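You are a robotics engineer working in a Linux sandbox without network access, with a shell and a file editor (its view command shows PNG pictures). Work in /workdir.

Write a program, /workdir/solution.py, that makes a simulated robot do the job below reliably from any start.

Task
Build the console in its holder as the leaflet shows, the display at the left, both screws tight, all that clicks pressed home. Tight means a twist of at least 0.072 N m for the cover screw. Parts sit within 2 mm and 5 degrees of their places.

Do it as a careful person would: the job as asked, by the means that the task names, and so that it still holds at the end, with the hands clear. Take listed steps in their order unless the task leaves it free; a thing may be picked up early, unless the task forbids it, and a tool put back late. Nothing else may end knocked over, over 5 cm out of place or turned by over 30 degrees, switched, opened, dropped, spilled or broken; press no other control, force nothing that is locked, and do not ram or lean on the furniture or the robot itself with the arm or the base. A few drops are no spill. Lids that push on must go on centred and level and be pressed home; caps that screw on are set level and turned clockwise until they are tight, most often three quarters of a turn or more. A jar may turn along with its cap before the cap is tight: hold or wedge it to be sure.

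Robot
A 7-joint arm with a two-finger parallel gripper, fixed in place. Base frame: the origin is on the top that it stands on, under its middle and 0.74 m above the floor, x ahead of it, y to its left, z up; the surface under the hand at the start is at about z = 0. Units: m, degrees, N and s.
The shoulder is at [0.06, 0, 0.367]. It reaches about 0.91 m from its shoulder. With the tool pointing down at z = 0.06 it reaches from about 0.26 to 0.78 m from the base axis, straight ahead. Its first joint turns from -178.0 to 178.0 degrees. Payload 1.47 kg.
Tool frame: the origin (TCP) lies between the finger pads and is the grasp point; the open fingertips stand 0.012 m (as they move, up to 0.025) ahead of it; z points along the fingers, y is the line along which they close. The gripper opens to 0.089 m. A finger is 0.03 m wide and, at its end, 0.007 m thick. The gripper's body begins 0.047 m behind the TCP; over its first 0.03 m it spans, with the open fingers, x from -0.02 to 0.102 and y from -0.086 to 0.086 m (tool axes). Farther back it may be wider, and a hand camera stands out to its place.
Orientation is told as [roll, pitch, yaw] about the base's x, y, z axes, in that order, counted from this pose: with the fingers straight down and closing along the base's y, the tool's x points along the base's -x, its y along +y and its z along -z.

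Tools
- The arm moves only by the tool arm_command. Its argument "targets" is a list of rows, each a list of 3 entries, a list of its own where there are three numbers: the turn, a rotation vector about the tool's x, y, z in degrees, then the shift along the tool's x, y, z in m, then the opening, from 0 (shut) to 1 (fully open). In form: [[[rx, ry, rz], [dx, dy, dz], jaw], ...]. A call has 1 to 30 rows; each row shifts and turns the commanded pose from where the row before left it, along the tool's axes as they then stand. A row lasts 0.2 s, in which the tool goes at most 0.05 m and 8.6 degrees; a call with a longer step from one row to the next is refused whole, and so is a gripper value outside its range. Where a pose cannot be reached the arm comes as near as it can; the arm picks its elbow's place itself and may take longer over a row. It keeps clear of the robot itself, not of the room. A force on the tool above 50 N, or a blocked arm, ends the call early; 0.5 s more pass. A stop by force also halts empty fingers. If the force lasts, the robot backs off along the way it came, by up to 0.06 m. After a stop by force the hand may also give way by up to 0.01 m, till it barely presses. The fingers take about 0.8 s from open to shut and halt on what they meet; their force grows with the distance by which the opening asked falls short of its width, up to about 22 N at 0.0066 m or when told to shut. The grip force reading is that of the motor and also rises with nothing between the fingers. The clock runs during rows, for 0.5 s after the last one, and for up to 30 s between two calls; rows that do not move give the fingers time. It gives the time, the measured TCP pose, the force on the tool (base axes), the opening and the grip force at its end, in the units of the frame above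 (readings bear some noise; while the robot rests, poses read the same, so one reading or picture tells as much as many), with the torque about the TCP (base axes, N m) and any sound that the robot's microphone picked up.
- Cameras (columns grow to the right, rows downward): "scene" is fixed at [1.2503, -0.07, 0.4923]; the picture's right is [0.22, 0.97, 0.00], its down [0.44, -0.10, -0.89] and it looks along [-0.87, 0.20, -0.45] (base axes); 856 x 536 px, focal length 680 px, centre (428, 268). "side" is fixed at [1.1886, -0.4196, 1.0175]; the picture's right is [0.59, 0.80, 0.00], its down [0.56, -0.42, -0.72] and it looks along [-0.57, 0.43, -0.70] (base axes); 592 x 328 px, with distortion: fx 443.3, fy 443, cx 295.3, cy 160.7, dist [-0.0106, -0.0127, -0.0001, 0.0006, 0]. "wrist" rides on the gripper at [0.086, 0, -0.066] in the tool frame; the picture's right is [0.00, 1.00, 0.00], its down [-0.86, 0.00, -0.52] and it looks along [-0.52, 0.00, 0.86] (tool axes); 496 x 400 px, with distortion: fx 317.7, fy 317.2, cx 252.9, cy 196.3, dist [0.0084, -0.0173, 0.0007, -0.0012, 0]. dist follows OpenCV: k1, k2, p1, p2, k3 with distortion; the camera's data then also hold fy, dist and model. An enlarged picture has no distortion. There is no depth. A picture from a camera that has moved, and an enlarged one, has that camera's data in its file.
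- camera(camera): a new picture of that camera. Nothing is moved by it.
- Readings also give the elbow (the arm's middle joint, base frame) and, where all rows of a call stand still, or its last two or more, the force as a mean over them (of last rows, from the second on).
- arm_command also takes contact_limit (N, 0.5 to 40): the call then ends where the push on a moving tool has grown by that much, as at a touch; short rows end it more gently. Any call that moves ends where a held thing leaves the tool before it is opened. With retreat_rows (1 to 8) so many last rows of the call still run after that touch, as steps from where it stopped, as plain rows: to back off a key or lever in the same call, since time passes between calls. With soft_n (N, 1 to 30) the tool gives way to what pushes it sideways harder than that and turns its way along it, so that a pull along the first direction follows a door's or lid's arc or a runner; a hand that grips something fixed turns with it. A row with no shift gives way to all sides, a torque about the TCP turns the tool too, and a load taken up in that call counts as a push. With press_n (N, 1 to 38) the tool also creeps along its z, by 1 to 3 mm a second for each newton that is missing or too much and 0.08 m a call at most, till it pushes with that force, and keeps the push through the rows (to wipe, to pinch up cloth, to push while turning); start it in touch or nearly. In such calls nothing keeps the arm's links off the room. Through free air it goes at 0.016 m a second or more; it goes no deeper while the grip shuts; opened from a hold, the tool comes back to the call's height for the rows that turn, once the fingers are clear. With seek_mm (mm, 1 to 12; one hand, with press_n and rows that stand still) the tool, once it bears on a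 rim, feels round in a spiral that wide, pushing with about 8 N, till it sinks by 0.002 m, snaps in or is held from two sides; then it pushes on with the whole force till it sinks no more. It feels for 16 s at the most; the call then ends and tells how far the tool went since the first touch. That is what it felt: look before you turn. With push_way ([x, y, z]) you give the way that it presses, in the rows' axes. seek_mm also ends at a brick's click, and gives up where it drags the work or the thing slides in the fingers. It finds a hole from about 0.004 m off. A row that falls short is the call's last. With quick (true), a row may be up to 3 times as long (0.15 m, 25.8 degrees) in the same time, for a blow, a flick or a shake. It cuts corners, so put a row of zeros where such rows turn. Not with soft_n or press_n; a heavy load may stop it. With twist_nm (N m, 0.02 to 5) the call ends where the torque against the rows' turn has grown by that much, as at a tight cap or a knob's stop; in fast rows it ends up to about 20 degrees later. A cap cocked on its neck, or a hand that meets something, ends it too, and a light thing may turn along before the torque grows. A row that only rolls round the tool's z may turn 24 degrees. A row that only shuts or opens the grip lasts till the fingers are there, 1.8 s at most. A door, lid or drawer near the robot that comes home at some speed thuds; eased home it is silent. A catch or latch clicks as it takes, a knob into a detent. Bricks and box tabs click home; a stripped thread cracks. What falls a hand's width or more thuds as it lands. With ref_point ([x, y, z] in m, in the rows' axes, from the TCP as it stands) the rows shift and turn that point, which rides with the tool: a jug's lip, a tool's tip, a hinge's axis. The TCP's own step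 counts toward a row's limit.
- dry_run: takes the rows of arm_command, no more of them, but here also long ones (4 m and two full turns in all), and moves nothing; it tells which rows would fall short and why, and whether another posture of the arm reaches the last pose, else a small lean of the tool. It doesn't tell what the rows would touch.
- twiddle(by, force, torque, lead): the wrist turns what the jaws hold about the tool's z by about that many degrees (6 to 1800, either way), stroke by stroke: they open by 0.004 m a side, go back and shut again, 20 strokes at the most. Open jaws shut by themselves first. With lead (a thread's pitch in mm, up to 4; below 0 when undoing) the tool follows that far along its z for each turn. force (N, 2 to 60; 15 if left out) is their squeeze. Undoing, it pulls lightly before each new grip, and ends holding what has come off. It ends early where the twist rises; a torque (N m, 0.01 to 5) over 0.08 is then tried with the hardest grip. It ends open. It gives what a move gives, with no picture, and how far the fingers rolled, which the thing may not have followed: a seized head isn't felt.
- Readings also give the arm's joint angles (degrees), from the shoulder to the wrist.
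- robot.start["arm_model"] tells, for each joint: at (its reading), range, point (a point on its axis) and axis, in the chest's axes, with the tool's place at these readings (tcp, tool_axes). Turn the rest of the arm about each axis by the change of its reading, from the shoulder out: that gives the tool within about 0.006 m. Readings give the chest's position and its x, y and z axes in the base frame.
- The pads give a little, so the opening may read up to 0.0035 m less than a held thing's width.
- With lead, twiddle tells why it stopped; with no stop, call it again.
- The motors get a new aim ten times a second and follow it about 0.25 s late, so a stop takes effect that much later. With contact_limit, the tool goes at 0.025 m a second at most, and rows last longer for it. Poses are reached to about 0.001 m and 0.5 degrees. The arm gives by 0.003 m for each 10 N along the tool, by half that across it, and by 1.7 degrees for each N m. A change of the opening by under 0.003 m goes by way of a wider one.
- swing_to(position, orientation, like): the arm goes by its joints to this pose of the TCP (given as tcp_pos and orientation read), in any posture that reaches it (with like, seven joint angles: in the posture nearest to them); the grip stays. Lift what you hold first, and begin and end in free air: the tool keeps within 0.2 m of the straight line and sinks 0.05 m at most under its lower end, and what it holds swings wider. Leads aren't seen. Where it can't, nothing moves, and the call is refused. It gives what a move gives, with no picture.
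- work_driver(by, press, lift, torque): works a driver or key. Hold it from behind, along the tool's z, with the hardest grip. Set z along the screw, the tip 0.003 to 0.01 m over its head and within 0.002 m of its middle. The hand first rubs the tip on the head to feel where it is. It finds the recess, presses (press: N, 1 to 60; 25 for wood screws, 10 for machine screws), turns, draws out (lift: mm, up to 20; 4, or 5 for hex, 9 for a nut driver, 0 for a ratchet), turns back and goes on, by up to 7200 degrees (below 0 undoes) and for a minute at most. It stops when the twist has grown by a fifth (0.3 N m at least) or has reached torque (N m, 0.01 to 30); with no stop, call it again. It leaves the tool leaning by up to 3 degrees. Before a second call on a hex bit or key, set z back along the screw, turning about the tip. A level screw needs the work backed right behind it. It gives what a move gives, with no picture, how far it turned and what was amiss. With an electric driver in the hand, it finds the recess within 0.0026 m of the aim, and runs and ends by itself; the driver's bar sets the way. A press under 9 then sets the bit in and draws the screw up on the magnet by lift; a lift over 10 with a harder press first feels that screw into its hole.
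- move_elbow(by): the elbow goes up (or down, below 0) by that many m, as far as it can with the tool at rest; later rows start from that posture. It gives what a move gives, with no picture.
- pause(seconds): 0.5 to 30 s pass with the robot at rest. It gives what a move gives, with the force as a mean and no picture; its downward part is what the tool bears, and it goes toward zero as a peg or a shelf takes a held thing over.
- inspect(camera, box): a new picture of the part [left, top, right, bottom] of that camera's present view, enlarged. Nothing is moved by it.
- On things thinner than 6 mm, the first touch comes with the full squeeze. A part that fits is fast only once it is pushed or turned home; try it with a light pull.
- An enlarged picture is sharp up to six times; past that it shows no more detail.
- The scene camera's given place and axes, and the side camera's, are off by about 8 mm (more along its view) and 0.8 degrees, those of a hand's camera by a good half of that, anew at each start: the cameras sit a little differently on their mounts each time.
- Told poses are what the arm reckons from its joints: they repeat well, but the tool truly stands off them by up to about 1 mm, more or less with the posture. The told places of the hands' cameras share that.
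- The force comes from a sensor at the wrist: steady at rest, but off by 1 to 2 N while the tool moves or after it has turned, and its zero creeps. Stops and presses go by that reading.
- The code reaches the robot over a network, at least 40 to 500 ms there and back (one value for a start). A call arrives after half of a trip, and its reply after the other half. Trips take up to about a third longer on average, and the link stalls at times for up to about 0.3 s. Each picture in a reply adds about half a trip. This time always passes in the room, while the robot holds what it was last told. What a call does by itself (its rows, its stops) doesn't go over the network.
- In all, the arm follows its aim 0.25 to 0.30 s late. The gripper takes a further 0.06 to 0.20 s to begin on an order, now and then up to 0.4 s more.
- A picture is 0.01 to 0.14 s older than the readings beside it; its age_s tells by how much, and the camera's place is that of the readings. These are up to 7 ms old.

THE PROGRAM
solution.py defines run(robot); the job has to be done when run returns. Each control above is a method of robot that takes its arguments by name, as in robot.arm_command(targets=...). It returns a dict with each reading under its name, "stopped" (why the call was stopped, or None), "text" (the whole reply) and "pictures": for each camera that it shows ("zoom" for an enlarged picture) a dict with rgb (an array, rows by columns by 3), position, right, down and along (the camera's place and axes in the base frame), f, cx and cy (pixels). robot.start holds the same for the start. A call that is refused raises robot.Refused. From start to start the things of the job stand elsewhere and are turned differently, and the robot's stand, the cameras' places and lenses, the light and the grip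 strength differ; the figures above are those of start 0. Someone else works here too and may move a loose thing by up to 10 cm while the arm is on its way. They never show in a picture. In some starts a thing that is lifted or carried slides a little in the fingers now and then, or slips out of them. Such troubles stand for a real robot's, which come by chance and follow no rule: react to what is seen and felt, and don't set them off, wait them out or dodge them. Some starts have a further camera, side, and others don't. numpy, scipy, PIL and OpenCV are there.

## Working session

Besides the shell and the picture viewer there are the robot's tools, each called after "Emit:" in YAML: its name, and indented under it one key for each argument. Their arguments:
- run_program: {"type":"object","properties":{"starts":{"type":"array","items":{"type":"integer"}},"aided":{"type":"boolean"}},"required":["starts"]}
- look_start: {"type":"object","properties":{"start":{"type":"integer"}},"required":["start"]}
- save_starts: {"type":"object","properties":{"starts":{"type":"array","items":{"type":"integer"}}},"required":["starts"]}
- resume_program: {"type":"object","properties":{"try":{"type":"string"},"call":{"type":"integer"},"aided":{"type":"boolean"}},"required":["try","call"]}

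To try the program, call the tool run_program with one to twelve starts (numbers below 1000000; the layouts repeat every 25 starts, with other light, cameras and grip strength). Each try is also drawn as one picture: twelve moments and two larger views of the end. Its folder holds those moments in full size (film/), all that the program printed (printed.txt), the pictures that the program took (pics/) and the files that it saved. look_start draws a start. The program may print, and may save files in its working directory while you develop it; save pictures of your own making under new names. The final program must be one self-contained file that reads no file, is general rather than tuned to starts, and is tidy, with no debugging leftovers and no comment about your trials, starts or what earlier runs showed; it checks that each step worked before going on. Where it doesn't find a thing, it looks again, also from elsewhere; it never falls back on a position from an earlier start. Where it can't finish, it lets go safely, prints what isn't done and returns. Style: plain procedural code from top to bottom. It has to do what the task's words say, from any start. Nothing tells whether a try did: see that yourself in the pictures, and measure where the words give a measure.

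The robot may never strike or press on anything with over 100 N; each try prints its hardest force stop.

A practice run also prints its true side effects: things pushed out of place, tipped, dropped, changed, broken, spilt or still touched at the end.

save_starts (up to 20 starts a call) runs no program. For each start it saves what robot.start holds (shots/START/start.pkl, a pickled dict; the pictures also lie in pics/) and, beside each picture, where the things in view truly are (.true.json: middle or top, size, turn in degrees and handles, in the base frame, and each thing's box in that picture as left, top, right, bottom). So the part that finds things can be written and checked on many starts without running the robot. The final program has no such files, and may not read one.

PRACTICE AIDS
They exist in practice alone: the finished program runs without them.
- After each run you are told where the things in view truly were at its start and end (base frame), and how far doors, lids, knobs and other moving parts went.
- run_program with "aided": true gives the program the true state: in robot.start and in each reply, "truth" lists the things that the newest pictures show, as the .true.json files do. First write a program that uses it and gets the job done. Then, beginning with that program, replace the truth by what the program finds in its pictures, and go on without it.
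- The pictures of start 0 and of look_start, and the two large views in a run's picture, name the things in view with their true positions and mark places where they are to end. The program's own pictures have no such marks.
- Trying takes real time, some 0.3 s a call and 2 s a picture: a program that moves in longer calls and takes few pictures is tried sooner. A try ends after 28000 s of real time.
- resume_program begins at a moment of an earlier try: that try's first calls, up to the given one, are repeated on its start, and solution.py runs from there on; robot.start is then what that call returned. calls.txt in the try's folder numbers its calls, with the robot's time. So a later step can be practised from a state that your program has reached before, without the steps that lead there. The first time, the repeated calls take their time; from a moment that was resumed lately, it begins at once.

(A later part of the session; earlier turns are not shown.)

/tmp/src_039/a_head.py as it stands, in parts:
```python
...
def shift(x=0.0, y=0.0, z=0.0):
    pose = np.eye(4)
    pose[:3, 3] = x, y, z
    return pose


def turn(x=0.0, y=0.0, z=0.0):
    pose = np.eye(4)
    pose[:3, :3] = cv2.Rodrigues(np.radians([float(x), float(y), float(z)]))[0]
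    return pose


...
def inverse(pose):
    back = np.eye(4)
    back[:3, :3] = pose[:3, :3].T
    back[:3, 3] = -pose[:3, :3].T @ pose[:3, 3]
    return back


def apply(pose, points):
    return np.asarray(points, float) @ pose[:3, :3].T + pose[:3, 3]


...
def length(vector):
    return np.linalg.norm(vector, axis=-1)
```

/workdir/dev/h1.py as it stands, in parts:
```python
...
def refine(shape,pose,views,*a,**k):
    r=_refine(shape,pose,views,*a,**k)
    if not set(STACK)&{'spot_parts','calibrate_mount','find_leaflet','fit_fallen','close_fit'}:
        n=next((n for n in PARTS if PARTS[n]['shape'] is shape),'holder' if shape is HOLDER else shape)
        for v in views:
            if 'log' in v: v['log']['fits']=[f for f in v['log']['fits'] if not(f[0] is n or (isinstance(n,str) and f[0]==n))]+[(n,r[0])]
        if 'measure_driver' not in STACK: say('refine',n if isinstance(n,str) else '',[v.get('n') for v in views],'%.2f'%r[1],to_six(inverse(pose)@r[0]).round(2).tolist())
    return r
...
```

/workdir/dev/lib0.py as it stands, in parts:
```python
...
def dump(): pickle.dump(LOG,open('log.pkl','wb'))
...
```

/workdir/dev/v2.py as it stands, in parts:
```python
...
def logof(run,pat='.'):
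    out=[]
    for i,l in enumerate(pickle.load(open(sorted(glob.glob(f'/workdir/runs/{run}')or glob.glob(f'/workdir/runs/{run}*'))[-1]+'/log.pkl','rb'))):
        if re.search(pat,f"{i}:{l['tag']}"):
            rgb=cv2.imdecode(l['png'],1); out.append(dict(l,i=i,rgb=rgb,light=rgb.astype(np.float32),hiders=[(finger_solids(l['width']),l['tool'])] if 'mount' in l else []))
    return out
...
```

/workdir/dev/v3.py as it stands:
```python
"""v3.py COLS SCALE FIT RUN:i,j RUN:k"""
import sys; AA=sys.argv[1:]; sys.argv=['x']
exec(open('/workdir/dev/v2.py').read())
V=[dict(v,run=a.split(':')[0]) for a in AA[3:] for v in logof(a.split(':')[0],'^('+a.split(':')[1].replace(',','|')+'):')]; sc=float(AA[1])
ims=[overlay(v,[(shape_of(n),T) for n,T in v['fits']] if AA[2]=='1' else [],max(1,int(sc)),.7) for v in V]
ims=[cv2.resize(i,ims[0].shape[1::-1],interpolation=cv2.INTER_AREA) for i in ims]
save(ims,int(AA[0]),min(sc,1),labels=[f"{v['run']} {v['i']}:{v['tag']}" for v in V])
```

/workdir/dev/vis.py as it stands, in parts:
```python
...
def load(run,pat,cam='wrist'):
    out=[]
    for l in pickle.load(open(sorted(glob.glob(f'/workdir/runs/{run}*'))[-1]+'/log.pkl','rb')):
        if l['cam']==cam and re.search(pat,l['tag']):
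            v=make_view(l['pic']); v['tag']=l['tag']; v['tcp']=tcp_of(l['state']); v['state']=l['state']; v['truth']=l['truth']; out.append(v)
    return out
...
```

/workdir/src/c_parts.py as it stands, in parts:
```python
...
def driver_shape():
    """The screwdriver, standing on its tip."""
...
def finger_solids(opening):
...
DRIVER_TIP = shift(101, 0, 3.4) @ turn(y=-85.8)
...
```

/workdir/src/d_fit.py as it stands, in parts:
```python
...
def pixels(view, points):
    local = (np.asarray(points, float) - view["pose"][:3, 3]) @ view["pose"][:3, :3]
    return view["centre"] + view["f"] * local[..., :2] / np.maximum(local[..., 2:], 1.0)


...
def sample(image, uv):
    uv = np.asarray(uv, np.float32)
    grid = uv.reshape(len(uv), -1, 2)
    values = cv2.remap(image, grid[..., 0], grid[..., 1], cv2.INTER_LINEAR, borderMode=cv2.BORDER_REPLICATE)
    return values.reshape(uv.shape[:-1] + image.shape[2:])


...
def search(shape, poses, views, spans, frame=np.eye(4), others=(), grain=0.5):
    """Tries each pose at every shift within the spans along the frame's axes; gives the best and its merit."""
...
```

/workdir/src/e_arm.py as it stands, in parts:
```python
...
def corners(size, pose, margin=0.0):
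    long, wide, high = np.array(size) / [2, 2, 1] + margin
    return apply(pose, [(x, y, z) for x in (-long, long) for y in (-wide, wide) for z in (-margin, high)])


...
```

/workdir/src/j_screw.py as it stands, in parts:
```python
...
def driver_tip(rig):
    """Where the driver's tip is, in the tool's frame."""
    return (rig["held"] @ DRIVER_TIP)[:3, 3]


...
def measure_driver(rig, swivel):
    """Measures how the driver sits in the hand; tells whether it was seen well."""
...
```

```bash
cd /workdir && grep -c "heard: .*pop" runs/0[34]*/trace.txt | grep -v ":0"; grep -h "heard" runs/0[34]*/trace.txt | sed 's/.*heard/heard/' | sort | uniq -c; python - <<'EOF'
import pickle
L=pickle.load(open('/workdir/runs/048_start113/log.pkl','rb'))
print([(i,l['tag'][-14:]) for i,l in enumerate(L) if i>96])
L=pickle.load(open('/workdir/runs/048_start119/log.pkl','rb'))
print([(i,l['tag']) for i,l in enumerate(L) if 'put_drive' in l['tag']])
EOF
grep -A12 "^ 510" runs/048_start113/trace.txt | cut -c1-150 | head -14; grep -B14 "^ 571  663.8   line_up" runs/048_start113/trace.txt | cut -c1-170; python dev/v3.py 5 0.8 1 048_start113:107,108,109,110,111,112,113,114,115,116
```

```text
runs/044_start100/trace.txt:1
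      1 heard: pop
    294 heard: snap
      1 heard: thud
      1 heard: thud, thud
[(97, 'e/approach:541'), (98, 'ocate/take:545'), (99, 'e/set_down:549'), (100, 'e/approach:565'), (101, 'e/approach:567'), (102, 'fetch/take:571'), (103, '/measure_d:576'), (104, '/measure_d:577'), (105, '/measure_d:581'), (106, '/measure_d:582'), (107, '/measure_d:584'), (108, '/measure_d:585'), (109, '/measure_d:590'), (110, '/measure_d:591'), (111, '_s/tighten:592'), (112, '/measure_d:602'), (113, '/measure_d:603'), (114, '_s/tighten:604'), (115, '/measure_d:614'), (116, '/measure_d:615'), (117, '_s/tighten:616'), (118, '/measure_d:627'), (119, '/measure_d:628')]
[(161, 'put_drive/set_down:849')]
 510  603.2         !STOP arm_command stopped in row 1: the held thing left the tool; the commanded pose is now the measured one
 510  603.2       travel -> False
 510  603.2       !travel failed -506 [-39.1, 27.0, -1.9, 98.1, -25.0, 89.3, -32.8] <324.4 -368.2 244.5 y0.1 t42.1>
 510  603.2     tip_driver -> False
 510  603.2   line_up_driver -> False
 510  603.2   fetch  driver ((<-70.0 0.0 26.3 y-0.0 t58.0> 33 0))
 510  603.2     look_near  driver
 510  603.2       travel  <282.0 -360.5 302.8 y-58.4 t26.2> -> True
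 523  608.5       panorama 94
 523  608.5       travel  <377.8 -279.8 302.8 y-41.4 t26.2> -> True
 535  613.7       panorama 95
 535  613.7       spotted driver <380.9 -335.8 -0.0 y-169.4 t0.0>
 535  613.7       unknown: []
 535  613.7       refine driver [94, 95] 0.85 [0.07, -0.1, -0.52, -0.0, -0.0, -0.05]
 549  634.9         check_grip -> None [-51.8  -0.2  33.1   0.3 179.9   0.3]
 549  634.9         lower  <361.5 -341.5 33.2 y2.7 t0.2> -> None F[-0.1  0.7  2.6] w33.6
 556  643.4         release  <309.8 -343.8 0.0 y-177.1 t0.0> -> None F[ 0.2 -0.1 -0.1] w42.4
 558  646.7       set_down -> True
 558  646.7     relocate -> None
 558  646.7     take  driver <309.8 -343.8 0.0 y-177.1 t0.0> <-70.0 0.0 26.3 y-0.0 t58.0> 33
 560  648.7       approach  driver <309.8 -343.8 0.0 y-177.1 t0.0> <-70.0 0.0 26.3 y-0.0 t58.0>
 560  648.7         travel  <412.5 -338.7 105.8 y-177.1 t58.0> <379.7 -340.3 26.3 y-177.1 t58.0> -> True
 565  656.6         close_fit driver <309.8 -343.8 0.0 y-177.1 t0.0> ()[100] -> (<308.5 -343.7 -1.5 y-177.2 t0.0> 0.805)
 567  658.6         close_fit driver <308.5 -343.7 -1.5 y-177.2 t0.0> ( )[100, 101] -> (<308.6 -343.6 -1.2 y-177.3 t0.0> 0.786)
 567  658.6       approach -> <308.6 -343.6 -1.2 y-177.3 t0.0>
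 571  663.8       refine driver [102] 0.78 [0.15, 0.02, 0.0, -0.0, 0.03, -0.04]
 571  663.8     take -> True F[-0.1  0.1 -0.1] w33.6
 571  663.8   fetch -> None
 571  663.8   line_up_driver 
```

View /workdir/view/m1.jpg

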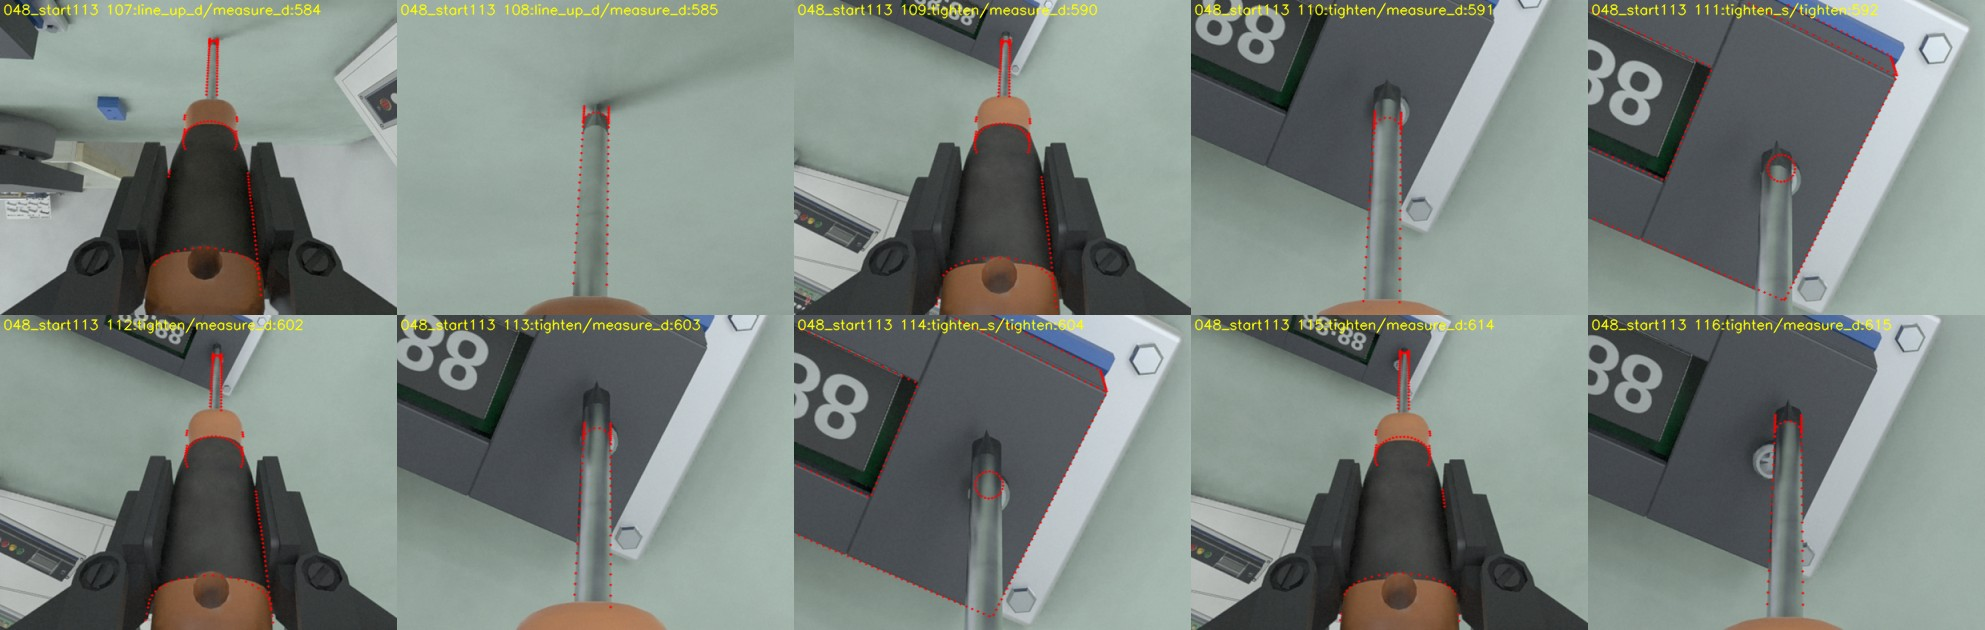

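```bash
cd /workdir && grep -n "^def driver_shape" -A16 src/c_parts.py; cat src/b_shape.py | sed -n 1,57p; grep -n "^def outlines" -A22 src/d_fit.py;  grep -n "^def edge_gaps" -A26 src/d_fit.py
```

```text
72:def driver_shape():
73-    """The screwdriver, standing on its tip."""
74-    items = post(0, 0, 5, 16, 3, 10) + post(0, 0, 16, 103.3, 3, 24) + circle(0, 0, 16, 3, 16)
75-    for low, high, radius in ((109, 114, 13.2), (120, 127, 12.3), (148, 164, 15.9), (164, 196, 16.1)):
76-        items += post(0, 0, low, high, radius, (high - low) * 2 // 3)
77-    items += solid_round(0, 0, 104, 205, 11) + circle(0, 0, 103.3, 3, 12)
78-    return items + circle(0, 0, 127.9, 12.3, 48) + circle(0, 0, 189.5, 16.1, 48)
79-
80-
81-def tip_reach(opening):
82-    """How far the fingertips stand ahead of the TCP; the fingers swing on arcs."""
83-    return np.sqrt(55 ** 2 - (opening / 2 - 9) ** 2) - 29.2
84-
85-
86-def finger_solids(opening):
87-    tip, items = tip_reach(opening), []
88-    for side in (-1, 1):

# ---------------------------------------------------------------- shapes
# A shape is a list of items: edges that show in a picture ("edge"), round posts whose
# flanks show ("post"), and convex solids that hide what is behind them ("solid").

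def line(a, b, gap=1.5):
    a, b = np.array(a, float), np.array(b, float)
    count = max(2, int(round(length(b - a) / gap)))
    points = a + np.outer((np.arange(count) + 0.5) / count, b - a)
    return [("edge", points, np.tile((b - a) / length(b - a), (count, 1)))]


def rectangle(x, y, z, long, wide, gap=1.5):
    corners = [(x + i * long / 2, y + j * wide / 2, z) for i, j in ((-1, -1), (1, -1), (1, 1), (-1, 1))]
    return sum((line(corners[i - 1], corners[i], gap) for i in range(4)), [])


def circle(x, y, z, radius, count=32):
    angle = (np.arange(count) + 0.5) * 2 * np.pi / count
    cos, sin = np.cos(angle), np.sin(angle)
    return [("edge", np.c_[x + radius * cos, y + radius * sin, z + 0 * cos], np.c_[-sin, cos, 0 * cos])]


def solid_box(x, y, low, high, long, wide):
    limits = [x + long / 2, y + wide / 2, high, long / 2 - x, wide / 2 - y, -low]
    return [("solid", np.r_[np.eye(3), -np.eye(3)], np.array(limits, float))]


def solid_round(x, y, low, high, radius):
    angle = np.arange(20) * np.pi / 10
    normals = np.r_[np.c_[np.cos(angle), np.sin(angle), 0 * angle], [[0, 0, 1], [0, 0, -1]]]
    return [("solid", normals, np.r_[normals[:20] @ [x, y, 0] + 0.987 * radius, high, -low])]


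def block(x, y, low, high, long, wide, gap=1.5):
    items = rectangle(x, y, low, long, wide, gap) + rectangle(x, y, high, long, wide, gap)
    for i, j in ((-1, -1), (1, -1), (1, 1), (-1, 1)):
        items += line((x + i * long / 2, y + j * wide / 2, low), (x + i * long / 2, y + j * wide / 2, high), gap)
    return items + solid_box(x, y, low, high, long, wide)


def post(x, y, low, high, radius, count=8):
    heights = low + (high - low) * (np.arange(count) + 0.5) / count
    rings = np.array([(x, y, z, radius) for z in heights], float)
    return [("post", rings, np.array([0.0, 0.0, 1.0]))] + solid_round(x, y, low, high, radius)


def placed(shape, pose):
    """The same shape, taken to a pose."""
    items = []
    for kind, first, second in shape:
        if kind == "solid":
            items.append((kind, first @ pose[:3, :3].T, second + first @ pose[:3, :3].T @ pose[:3, 3]))
        else:
            items.append((kind, np.c_[apply(pose, first[:, :3]), first[:, 3:]], second @ pose[:3, :3].T))
    return items

81:def outlines(shape, pose, views, others, most=10000):
82-    """Each view that shows enough of the shape, with so many points of its outline at the most, and their directions."""
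83-    seen = []
84-    for view in views:
85-        points, ways = outline(shape, pose, view, others)
86-        thinned = np.linspace(0, len(points) - 1, min(len(points), most)).round().astype(int)
87-        seen += [(view, points[thinned], ways[thinned])] * (len(points) >= 8)
88-    return seen
89-
90-
91-def drawn(view, pose, points, ways):
92-    """The pixels of edge points, and the edges' normals in the picture."""
93-    uv = pixels(view, apply(pose, points))
94-    along = pixels(view, apply(pose, points + 0.1 * ways)) - uv
95-    return uv, along[:, ::-1] * [1, -1] / (length(along)[:, None] + 1e-12)
96-
97-
98-def nearest_edges(view, uv, normals, reach):
99-    """How far along each normal the likeliest edge lies (pixels), and how clear it is (0 to 1)."""
100-    steps = np.arange(-np.ceil(reach) - 2, np.ceil(reach) + 2.1, 0.5)
101-    sideways = (normals[:, ::-1] * [1, -1])[:, None, None] * np.array([-2.0, -1.0, 0.0, 1.0, 2.0])[:, None]
102-    profile = sample(view["light"], uv[:, None, None] + normals[:, None, None] * steps[:, None, None] + sideways).mean(2)
103-    slope = length(profile[:, 4:] + profile[:, 3:-1] - profile[:, 1:-3] - profile[:, :-4]) / 3
127:def edge_gaps(view, pose, points, ways, reach, slack=0.14):
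128-    """For edge points: their normals in the picture, the gaps to the nearest edges, weights, and which are met."""
129-    uv, normals = drawn(view, pose, points, ways)
130-    scale = scale_at(view, apply(pose, points.mean(0)))
131-    width = max(1.6, 1.15 * slack * scale, reach * scale)
132-    gaps, clear = nearest_edges(view, uv, normals, width)
133-    weights = clear * np.maximum(0, 1 - (gaps / (1.1 * width)) ** 2) ** 2 / (0.8 + 0.06 * scale) ** 2
134-    return normals, gaps, weights, (np.abs(gaps) < max(0.9, slack * scale)) * np.minimum(1, 1.6 * clear)
135-
136-
137-def refine(shape, pose, views, spread, frame=None, reach=0.8, others=(), expected=None):
138-    """Draws a shape onto the nearest edges of the views.
139-
140-    spread tells how far it may be from the expected pose along and about the frame's axes.
141-    Returns the pose and the share of its outline that lies on edges.
142-    """
143-    frame = pose if frame is None else frame
144-    stiffness = 1 / np.maximum(np.array(spread, float), 1e-4) ** 2
145-    expected = pose if expected is None else expected
146-    share, seen, slack = 0.0, [], 0.32 if any(shape is rough for rough in ROUGH_SHAPES) else 0.14
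147-    for index, narrowing in enumerate((1, 1, 0.7, 0.5, 0.35, 0.25, 0.2, 0.2)):
148-        if index in (0, 3):
149-            seen = outlines(shape, pose, views, others)
150-            if not seen:
151-                return pose, 0.0
152-        matrix = np.diag(stiffness)
153-        pull = -stiffness * to_six(inverse(frame) @ pose @ inverse(expected) @ frame)
```

```bash
cd /workdir && cat > dev/d7.py <<'EOF'
import sys; AA=sys.argv[1:]; sys.argv=['x']
exec(open('/workdir/dev/v2.py').read())
out=[]
for d in sorted(sum([glob.glob(f'/workdir/runs/{a}*') for a in AA],[])):
    run=d.split('/')[-1]
    V=logof(run,'measure_d')
    prev=None
    for a,b in zip(V[::2],V[1::2]):
        out.append((run,[{k:v[k] for k in('rgb','f','centre','pose','tool','width','i','tag')} for v in(a,b)],a['fits'][-1][1]))
    T=[l for l in open(d+'/trace.txt') if 'measure_driver' in l and '->' in l]
    print(run,len(V)//2,len(T),end='; ')
    for k,l in enumerate(T[::-1]):
        if k<len(V)//2: out[-1-k]+=(np.array(l.split('[')[-1].strip(']\n').split(),float),)
pickle.dump(out,open('/tmp/drv.pkl','wb'))
EOF
export OMP_NUM_THREADS=1 OPENBLAS_NUM_THREADS=1; python dev/d7.py 041 044 048; cat > /tmp/s1.py <<'EOF'
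import sys; sys.argv=['x']
exec(open('/workdir/dev/v2.py').read())
D=pickle.load(open('/tmp/drv.pkl','rb')); print(len(D))
ims=[]
for run,(a,b),_,tip in D[::3]:
    ax=-tip/length(tip); z=np.arange(-6,50,0.25)[:,None,None]; y=np.arange(-5,5,0.25)[None,:,None]
    P=tip+z*ax+y*np.array([0,1,0])+[3,0,0]
    uv=pixels(b,apply(b['tool'],P.reshape(-1,3))).reshape(*P.shape[:2],2)
    ims.append(sample(b['rgb'].astype(np.float32),uv).astype(np.uint8))
ims=ims[:160]; ims+=[ims[0]*0]*(-len(ims)%40)
cv2.imwrite('/workdir/view/m1.jpg',np.vstack([np.hstack(ims[i:i+40]) for i in range(0,len(ims),40)])[...,::-1])
EOF
python /tmp/s1.py
```

```text
041_start101 23 23; 041_start102 0 0; 041_start103 21 21; 041_start110 22 22; 041_start114 22 22; 041_start115 22 22; 041_start118 22 22; 041_start124 21 21; 044_start100 22 22; 044_start104 22 22; 044_start105 22 22; 044_start107 22 22; 044_start108 22 22; 044_start117 23 23; 044_start120 22 22; 044_start122 21 21; 048_start109 21 21; 048_start111 22 22; 048_start112 0 0; 048_start113 7 7; 048_start116 22 22; 048_start119 23 23; 048_start121 22 22; 048_start123 22 22; 468
```

View /workdir/view/m1.jpg

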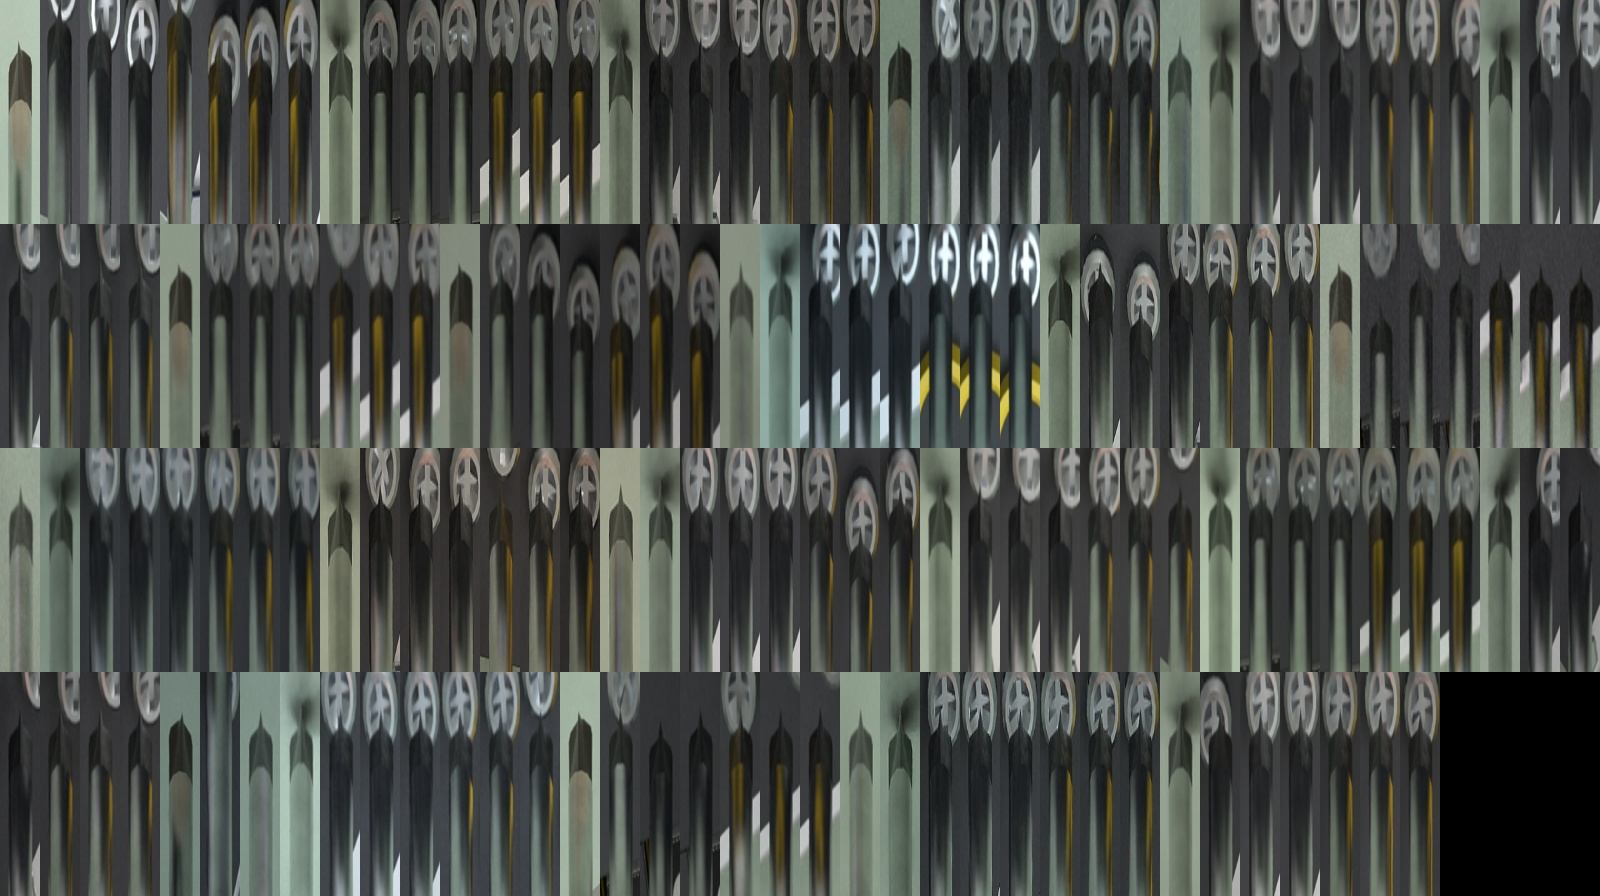

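```bash
cd /workdir && cat > /tmp/s2.py <<'EOF'
import sys; AA=sys.argv[1:]; sys.argv=['x']
exec(open('/workdir/dev/v2.py').read())
np.set_printoptions(precision=1,suppress=True,linewidth=200)
if len(AA)>1: exec(open(AA[1]).read())
D=[d for d in pickle.load(open('/tmp/drv.pkl','rb')) if not d[1][0]['tag'].startswith('tighten')]
def step(b,tip):
    ax=-tip/length(tip); z=np.arange(-6,50,0.25)[:,None,None]; y=np.arange(-1,1.1,0.25)[None,:,None]
    P=tip+z*ax+y*np.array([0,1,0])+3*np.cross(ax,[0,1,0])
    uv=pixels(b,apply(b['tool'],P.reshape(-1,3))).reshape(*P.shape[:2],2)
    p=np.log(sample(b['light'],uv).mean((1,2))+10); c=np.convolve(p,[1]*8+[-1]*8,'same'); c[:10]=c[-10:]=0
    return z.ravel()[c.argmax()]-16
rng=np.random.default_rng(0); E=[]; E0=[]
for run,(a,b),pose,tip in D[int(AA[0])::2]:
    for v in(a,b): v.update(light=v['rgb'].astype(np.float32),hiders=[(finger_solids(v['width']),v['tool'])])
    s=np.degrees(np.arctan2(tip[0],tip[2])); H=inverse(a['tool'])@pose
    piv=(H@shift(z=165))[:3,3]; zax=(piv-tip)/length(piv-tip); x=H[:3,0]-zax*(zax@H[:3,0]); x/=length(x); H=np.eye(4); H[:3]=np.c_[x,np.cross(zax,x),zax,tip]
    E0.append(step(b,tip)); row=[]
    for sw,sl in((0,0),(1,0),(-2,1),(2.5,-2),(-5,2),(6,3)):
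        rig=dict(tool=a['tool'],held=shift(sl*rng.uniform(-1,1),0,sl)@turn(y=sw)@H@inverse(DRIVER_TIP)); n=[0]
        def look(rig,p): n[0]+=1; return (b,a)[n[0]%2]
        ok=measure_driver(rig,1.5); t=driver_tip(rig); row.append((t-tip)[0] if ok else 99); row.append((t-tip)[2])
    E.append(row)
E=np.array(E); print(len(E),'logged step',np.percentile(E0,[0,5,50,95,100])); 
print('x>1.2',(abs(E[:,::2])>1.2).sum(0),'x>2.5',(abs(E[:,::2])>2.5).sum(0),'fail',(E[:,::2]==99).sum(0),'z>2',(abs(E[:,1::2])>2).sum(0),'spread',np.percentile(np.ptp(E[:,::2],1),[50,90,100]))
EOF
export OMP_NUM_THREADS=1 OPENBLAS_NUM_THREADS=1; time (python /tmp/s2.py 0 & python /tmp/s2.py 1; wait)
```

```text
45 logged step [-10.2  -7.4   1.5   2.2  11.5]
x>1.2 [ 1  8  2 34 42 31] x>2.5 [ 1  8  1 31 26 30] fail [0 0 0 0 0 0] z>2 [ 2  4  3 13 11 28] spread [ 8.7 12.9 16.9]
45 logged step [-10.5  -7.6   1.5   2.5  12.5]
x>1.2 [ 1  8  3 40 41 25] x>2.5 [ 0  5  1 37 26 21] fail [0 0 0 0 1 0] z>2 [ 2  4  5 12 18 22] spread [  7.7  13.7 100.5]
real	1m47.004s
user	3m11.454s
sys	0m4.793s
```

```bash
cd /workdir && cat > /tmp/md.py <<'EOF'
def aim_at_bit(pose, view):
    """Swivels the driver about its handle till its bit lies on a dark patch, with light at both sides and on the shaft."""
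    patches = [(3, y + dy, z + dz) for y, z in ((0, 14.5), (0, 20), (-5.2, 13), (5.2, 13)) for dy in (-1, 0, 1) for dz in (-2, 0, 2)]
    poses = [pose @ shift(z=160) @ turn(across, along) @ shift(z=-160)
             for across in np.arange(-1.5, 1.6, 0.25) for along in np.arange(-10, 10, 0.125)]
    light = sample(view["light"], pixels(view, np.concatenate([apply(pose, patches) for pose in poses])))
    bit, shaft, *sides = np.log(light.reshape(len(poses), 4, -1).mean(2) + 10).T
    return poses[np.argmax(np.min([shaft, *sides], 0) + shaft - 2 * bit)]


def measure_driver(rig, *a):
    """Measures how the driver sits in the hand, with the table behind its tip; tells whether it was seen well."""
    shape, pose = driver_shape(), rig["tool"] @ rig["held"] @ DRIVER_TIP
    views = [look(rig, corners((45, 33, 206), pose, 8)), look(rig, corners((50, 20, 40), pose, 10))]
    for span in (6, 2):
        pose = search(shape, [aim_at_bit(pose, views[1])], views[:1], (span, 2, span), pose)[0]
    for reach in (2, 0.8):
        pose, share = refine(shape, aim_at_bit(pose, views[1]), views, (2, 1, 2, 1, 2, 0.01), pose @ shift(z=165), reach)
    SH.append(share)
    if share > 0.6:
        rig["held"] = inverse(rig["tool"]) @ pose @ inverse(DRIVER_TIP)
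    return share > 0.6
SH=[]
EOF
cat > /tmp/s2.py <<'EOF'
import sys; AA=sys.argv[1:]; sys.argv=['x']
exec(open('/workdir/dev/v2.py').read())
np.set_printoptions(precision=2,suppress=True,linewidth=200)
exec(open(AA[1]).read())
D=[d for d in pickle.load(open('/tmp/drv.pkl','rb')) if not d[1][0]['tag'].startswith('tighten')]
def strip(b,tip):
    ax=-tip/length(tip); z=np.arange(-6,40,0.25)[:,None,None]; y=np.arange(-5,5,0.25)[None,:,None]
    P=tip+z*ax+y*np.array([0,1,0])+3*np.cross(ax,[0,1,0])
    return sample(b['light'],pixels(b,apply(b['tool'],P.reshape(-1,3))).reshape(*P.shape[:2],2)).astype(np.uint8)
rng=np.random.default_rng(0); E=[]; ims=[]
for run,(a,b),pose,tip in D[int(AA[0])::2]:
    for v in(a,b): v.update(light=v['rgb'].astype(np.float32),hiders=[(finger_solids(v['width']),v['tool'])])
    H=inverse(a['tool'])@pose
    piv=(H@shift(z=165))[:3,3]; zax=(piv-tip)/length(piv-tip); x=H[:3,0]-zax*(zax@H[:3,0]); x/=length(x); H=np.eye(4); H[:3]=np.c_[x,np.cross(zax,x),zax,tip]
    row=[]
    for sw,sl in((0,0),(2.5,-2),(-5,2),(6,3)):
        rig=dict(tool=a['tool'],held=shift(sl*rng.uniform(-1,1),0,sl)@turn(y=sw)@H@inverse(DRIVER_TIP)); n=[0]
        def look(rig,p): n[0]+=1; return (b,a)[n[0]%2]
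        ok=measure_driver(rig); t=driver_tip(rig); row.append(t-tip if ok else [99,99,99])
    E.append(row); ims.append(np.vstack([strip(b,tip),strip(b,t)]))
E=np.array(E); print(x,len(E),'fail',(E[:,:,0]==99).sum(0),'spread',np.percentile(np.ptp(E,1),[50,90,100],axis=0).T.tolist().__str__()[:0],np.percentile(np.ptp(E,1),[50,90,100],axis=0).T,'vs logged',np.percentile(E[:,0],[0,10,50,90,100],axis=0).T,np.percentile(SH,[0,10,50]))
cv2.imwrite(f'/tmp/st{AA[0]}.png',np.hstack(ims)[...,::-1])
EOF
export OMP_NUM_THREADS=1 OPENBLAS_NUM_THREADS=1; time (python /tmp/s2.py 0 /tmp/md.py & python /tmp/s2.py 1 /tmp/md.py; wait); python -c "
import cv2,numpy as np
cv2.imwrite('/workdir/view/m1.jpg',np.vstack([cv2.imread('/tmp/st0.png'),cv2.imread('/tmp/st1.png')]))"
```

```text
Traceback (most recent call last):
Traceback (most recent call last):
  File "/tmp/s2.py", line 19, in <module>
    ok=measure_driver(rig); t=driver_tip(rig); row.append(t-tip if ok else [99,99,99])
  File "/tmp/s2.py", line 19, in <module>
    ok=measure_driver(rig); t=driver_tip(rig); row.append(t-tip if ok else [99,99,99])
  File "<string>", line 16, in measure_driver
  File "<string>", line 16, in measure_driver
  File "<string>", line 6, in aim_at_bit
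  File "<string>", line 6, in aim_at_bit
  File "<string>", line 40, in sample
  File "<string>", line 40, in sample
cv2.error: OpenCV(4.12.0) /io/opencv/modules/imgproc/src/imgwarp.cpp:1713: error: (-215:Assertion failed) dst.cols < SHRT_MAX && dst.rows < SHRT_MAX && src.cols < SHRT_MAX && src.rows < SHRT_MAX in function 'remap'

cv2.error: OpenCV(4.12.0) /io/opencv/modules/imgproc/src/imgwarp.cpp:1713: error: (-215:Assertion failed) dst.cols < SHRT_MAX && dst.rows < SHRT_MAX && src.cols < SHRT_MAX && src.rows < SHRT_MAX in function 'remap'


real	0m0.880s
user	0m0.901s
sys	0m0.728s
[ WARN:0@0.012] global loadsave.cpp:275 findDecoder imread_('/tmp/st0.png'): can't open/read file: check file path/integrity
[ WARN:0@0.012] global loadsave.cpp:275 findDecoder imread_('/tmp/st1.png'): can't open/read file: check file path/integrity
Traceback (most recent call last):
  File "<string>", line 3, in <module>
    cv2.imwrite('/workdir/view/m1.jpg',np.vstack([cv2.imread('/tmp/st0.png'),cv2.imread('/tmp/st1.png')]))
    ~~~~~~~~~~~^^^^^^^^^^^^^^^^^^^^^^^^^^^^^^^^^^^^^^^^^^^^^^^^^^^^^^^^^^^^^^^^^^^^^^^^^^^^^^^^^^^^^^^^^^^
cv2.error: OpenCV(4.12.0) :-1: error: (-5:Bad argument) in function 'imwrite'
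> Overload resolution failed:
>  - img data type = object is not supported
>  - Expected Ptr<cv::UMat> for argument 'img'
```

View /workdir/view/m1.jpg

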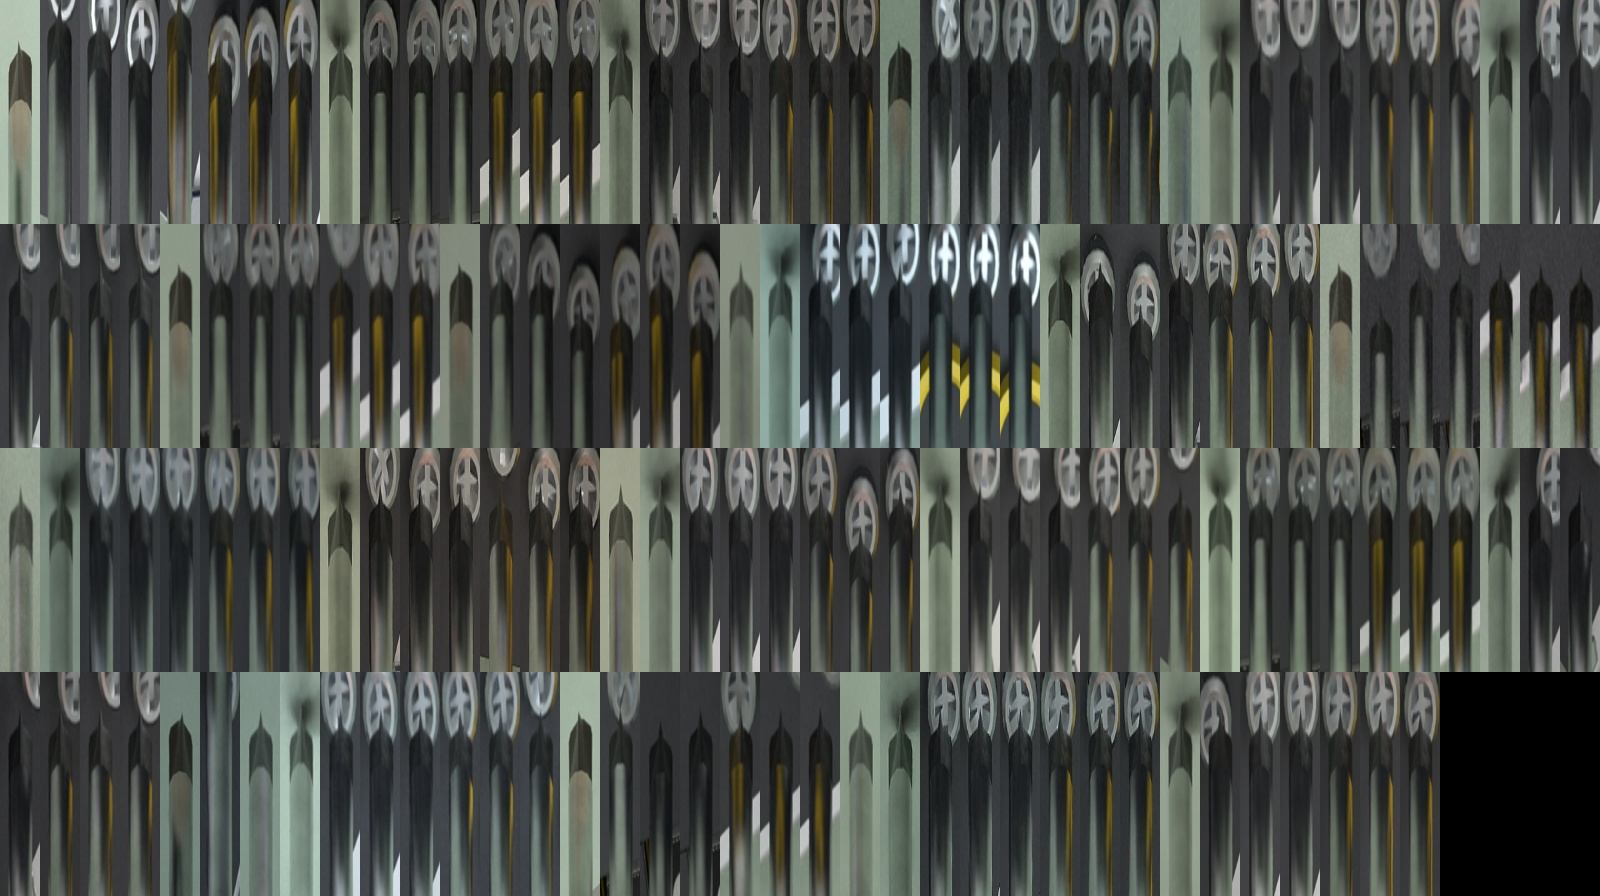

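```bash
cd /workdir && sed -i 's/    light = sample(view\["light"\], pixels(view, np.concatenate(\[apply(pose, patches) for pose in poses\])))/    spots = pixels(view, np.concatenate([apply(pose, patches) for pose in poses])).reshape(len(poses), -1, 2)/; s/np.log(light.reshape(len(poses), 4, -1)/np.log(sample(view["light"], spots).reshape(len(poses), 4, -1)/' /tmp/md.py
export OMP_NUM_THREADS=1 OPENBLAS_NUM_THREADS=1; time (python /tmp/s2.py 0 /tmp/md.py & python /tmp/s2.py 1 /tmp/md.py; wait); python -c "
import cv2,numpy as np
cv2.imwrite('/workdir/view/m1.jpg',np.vstack([cv2.imread('/tmp/st0.png'),cv2.imread('/tmp/st1.png')]))"
```

```text
[ 1.    0.   -0.03] 45 fail [23 25 21 20] spread  [[  0.    99.54 103.16]
 [  0.    98.79  99.33]
 [  0.    97.5   99.44]] vs logged [[-4.02 -1.55 99.   99.   99.  ]
 [-0.19 -0.02 99.   99.   99.  ]
 [-0.03  0.04 99.   99.   99.  ]] [0.3  0.35 0.61]
[ 1.    0.   -0.06] 45 fail [ 8  8 10 10] spread  [[  0.23 100.35 100.65]
 [  0.02  98.88  99.45]
 [  0.98  94.73  99.66]] vs logged [[-1.69 -1.27 -0.03 99.   99.  ]
 [-0.45 -0.05  0.01 99.   99.  ]
 [-0.55 -0.02  1.33 99.   99.  ]] [0.33 0.54 0.72]
real	0m47.252s
user	1m31.761s
sys	0m1.526s
```

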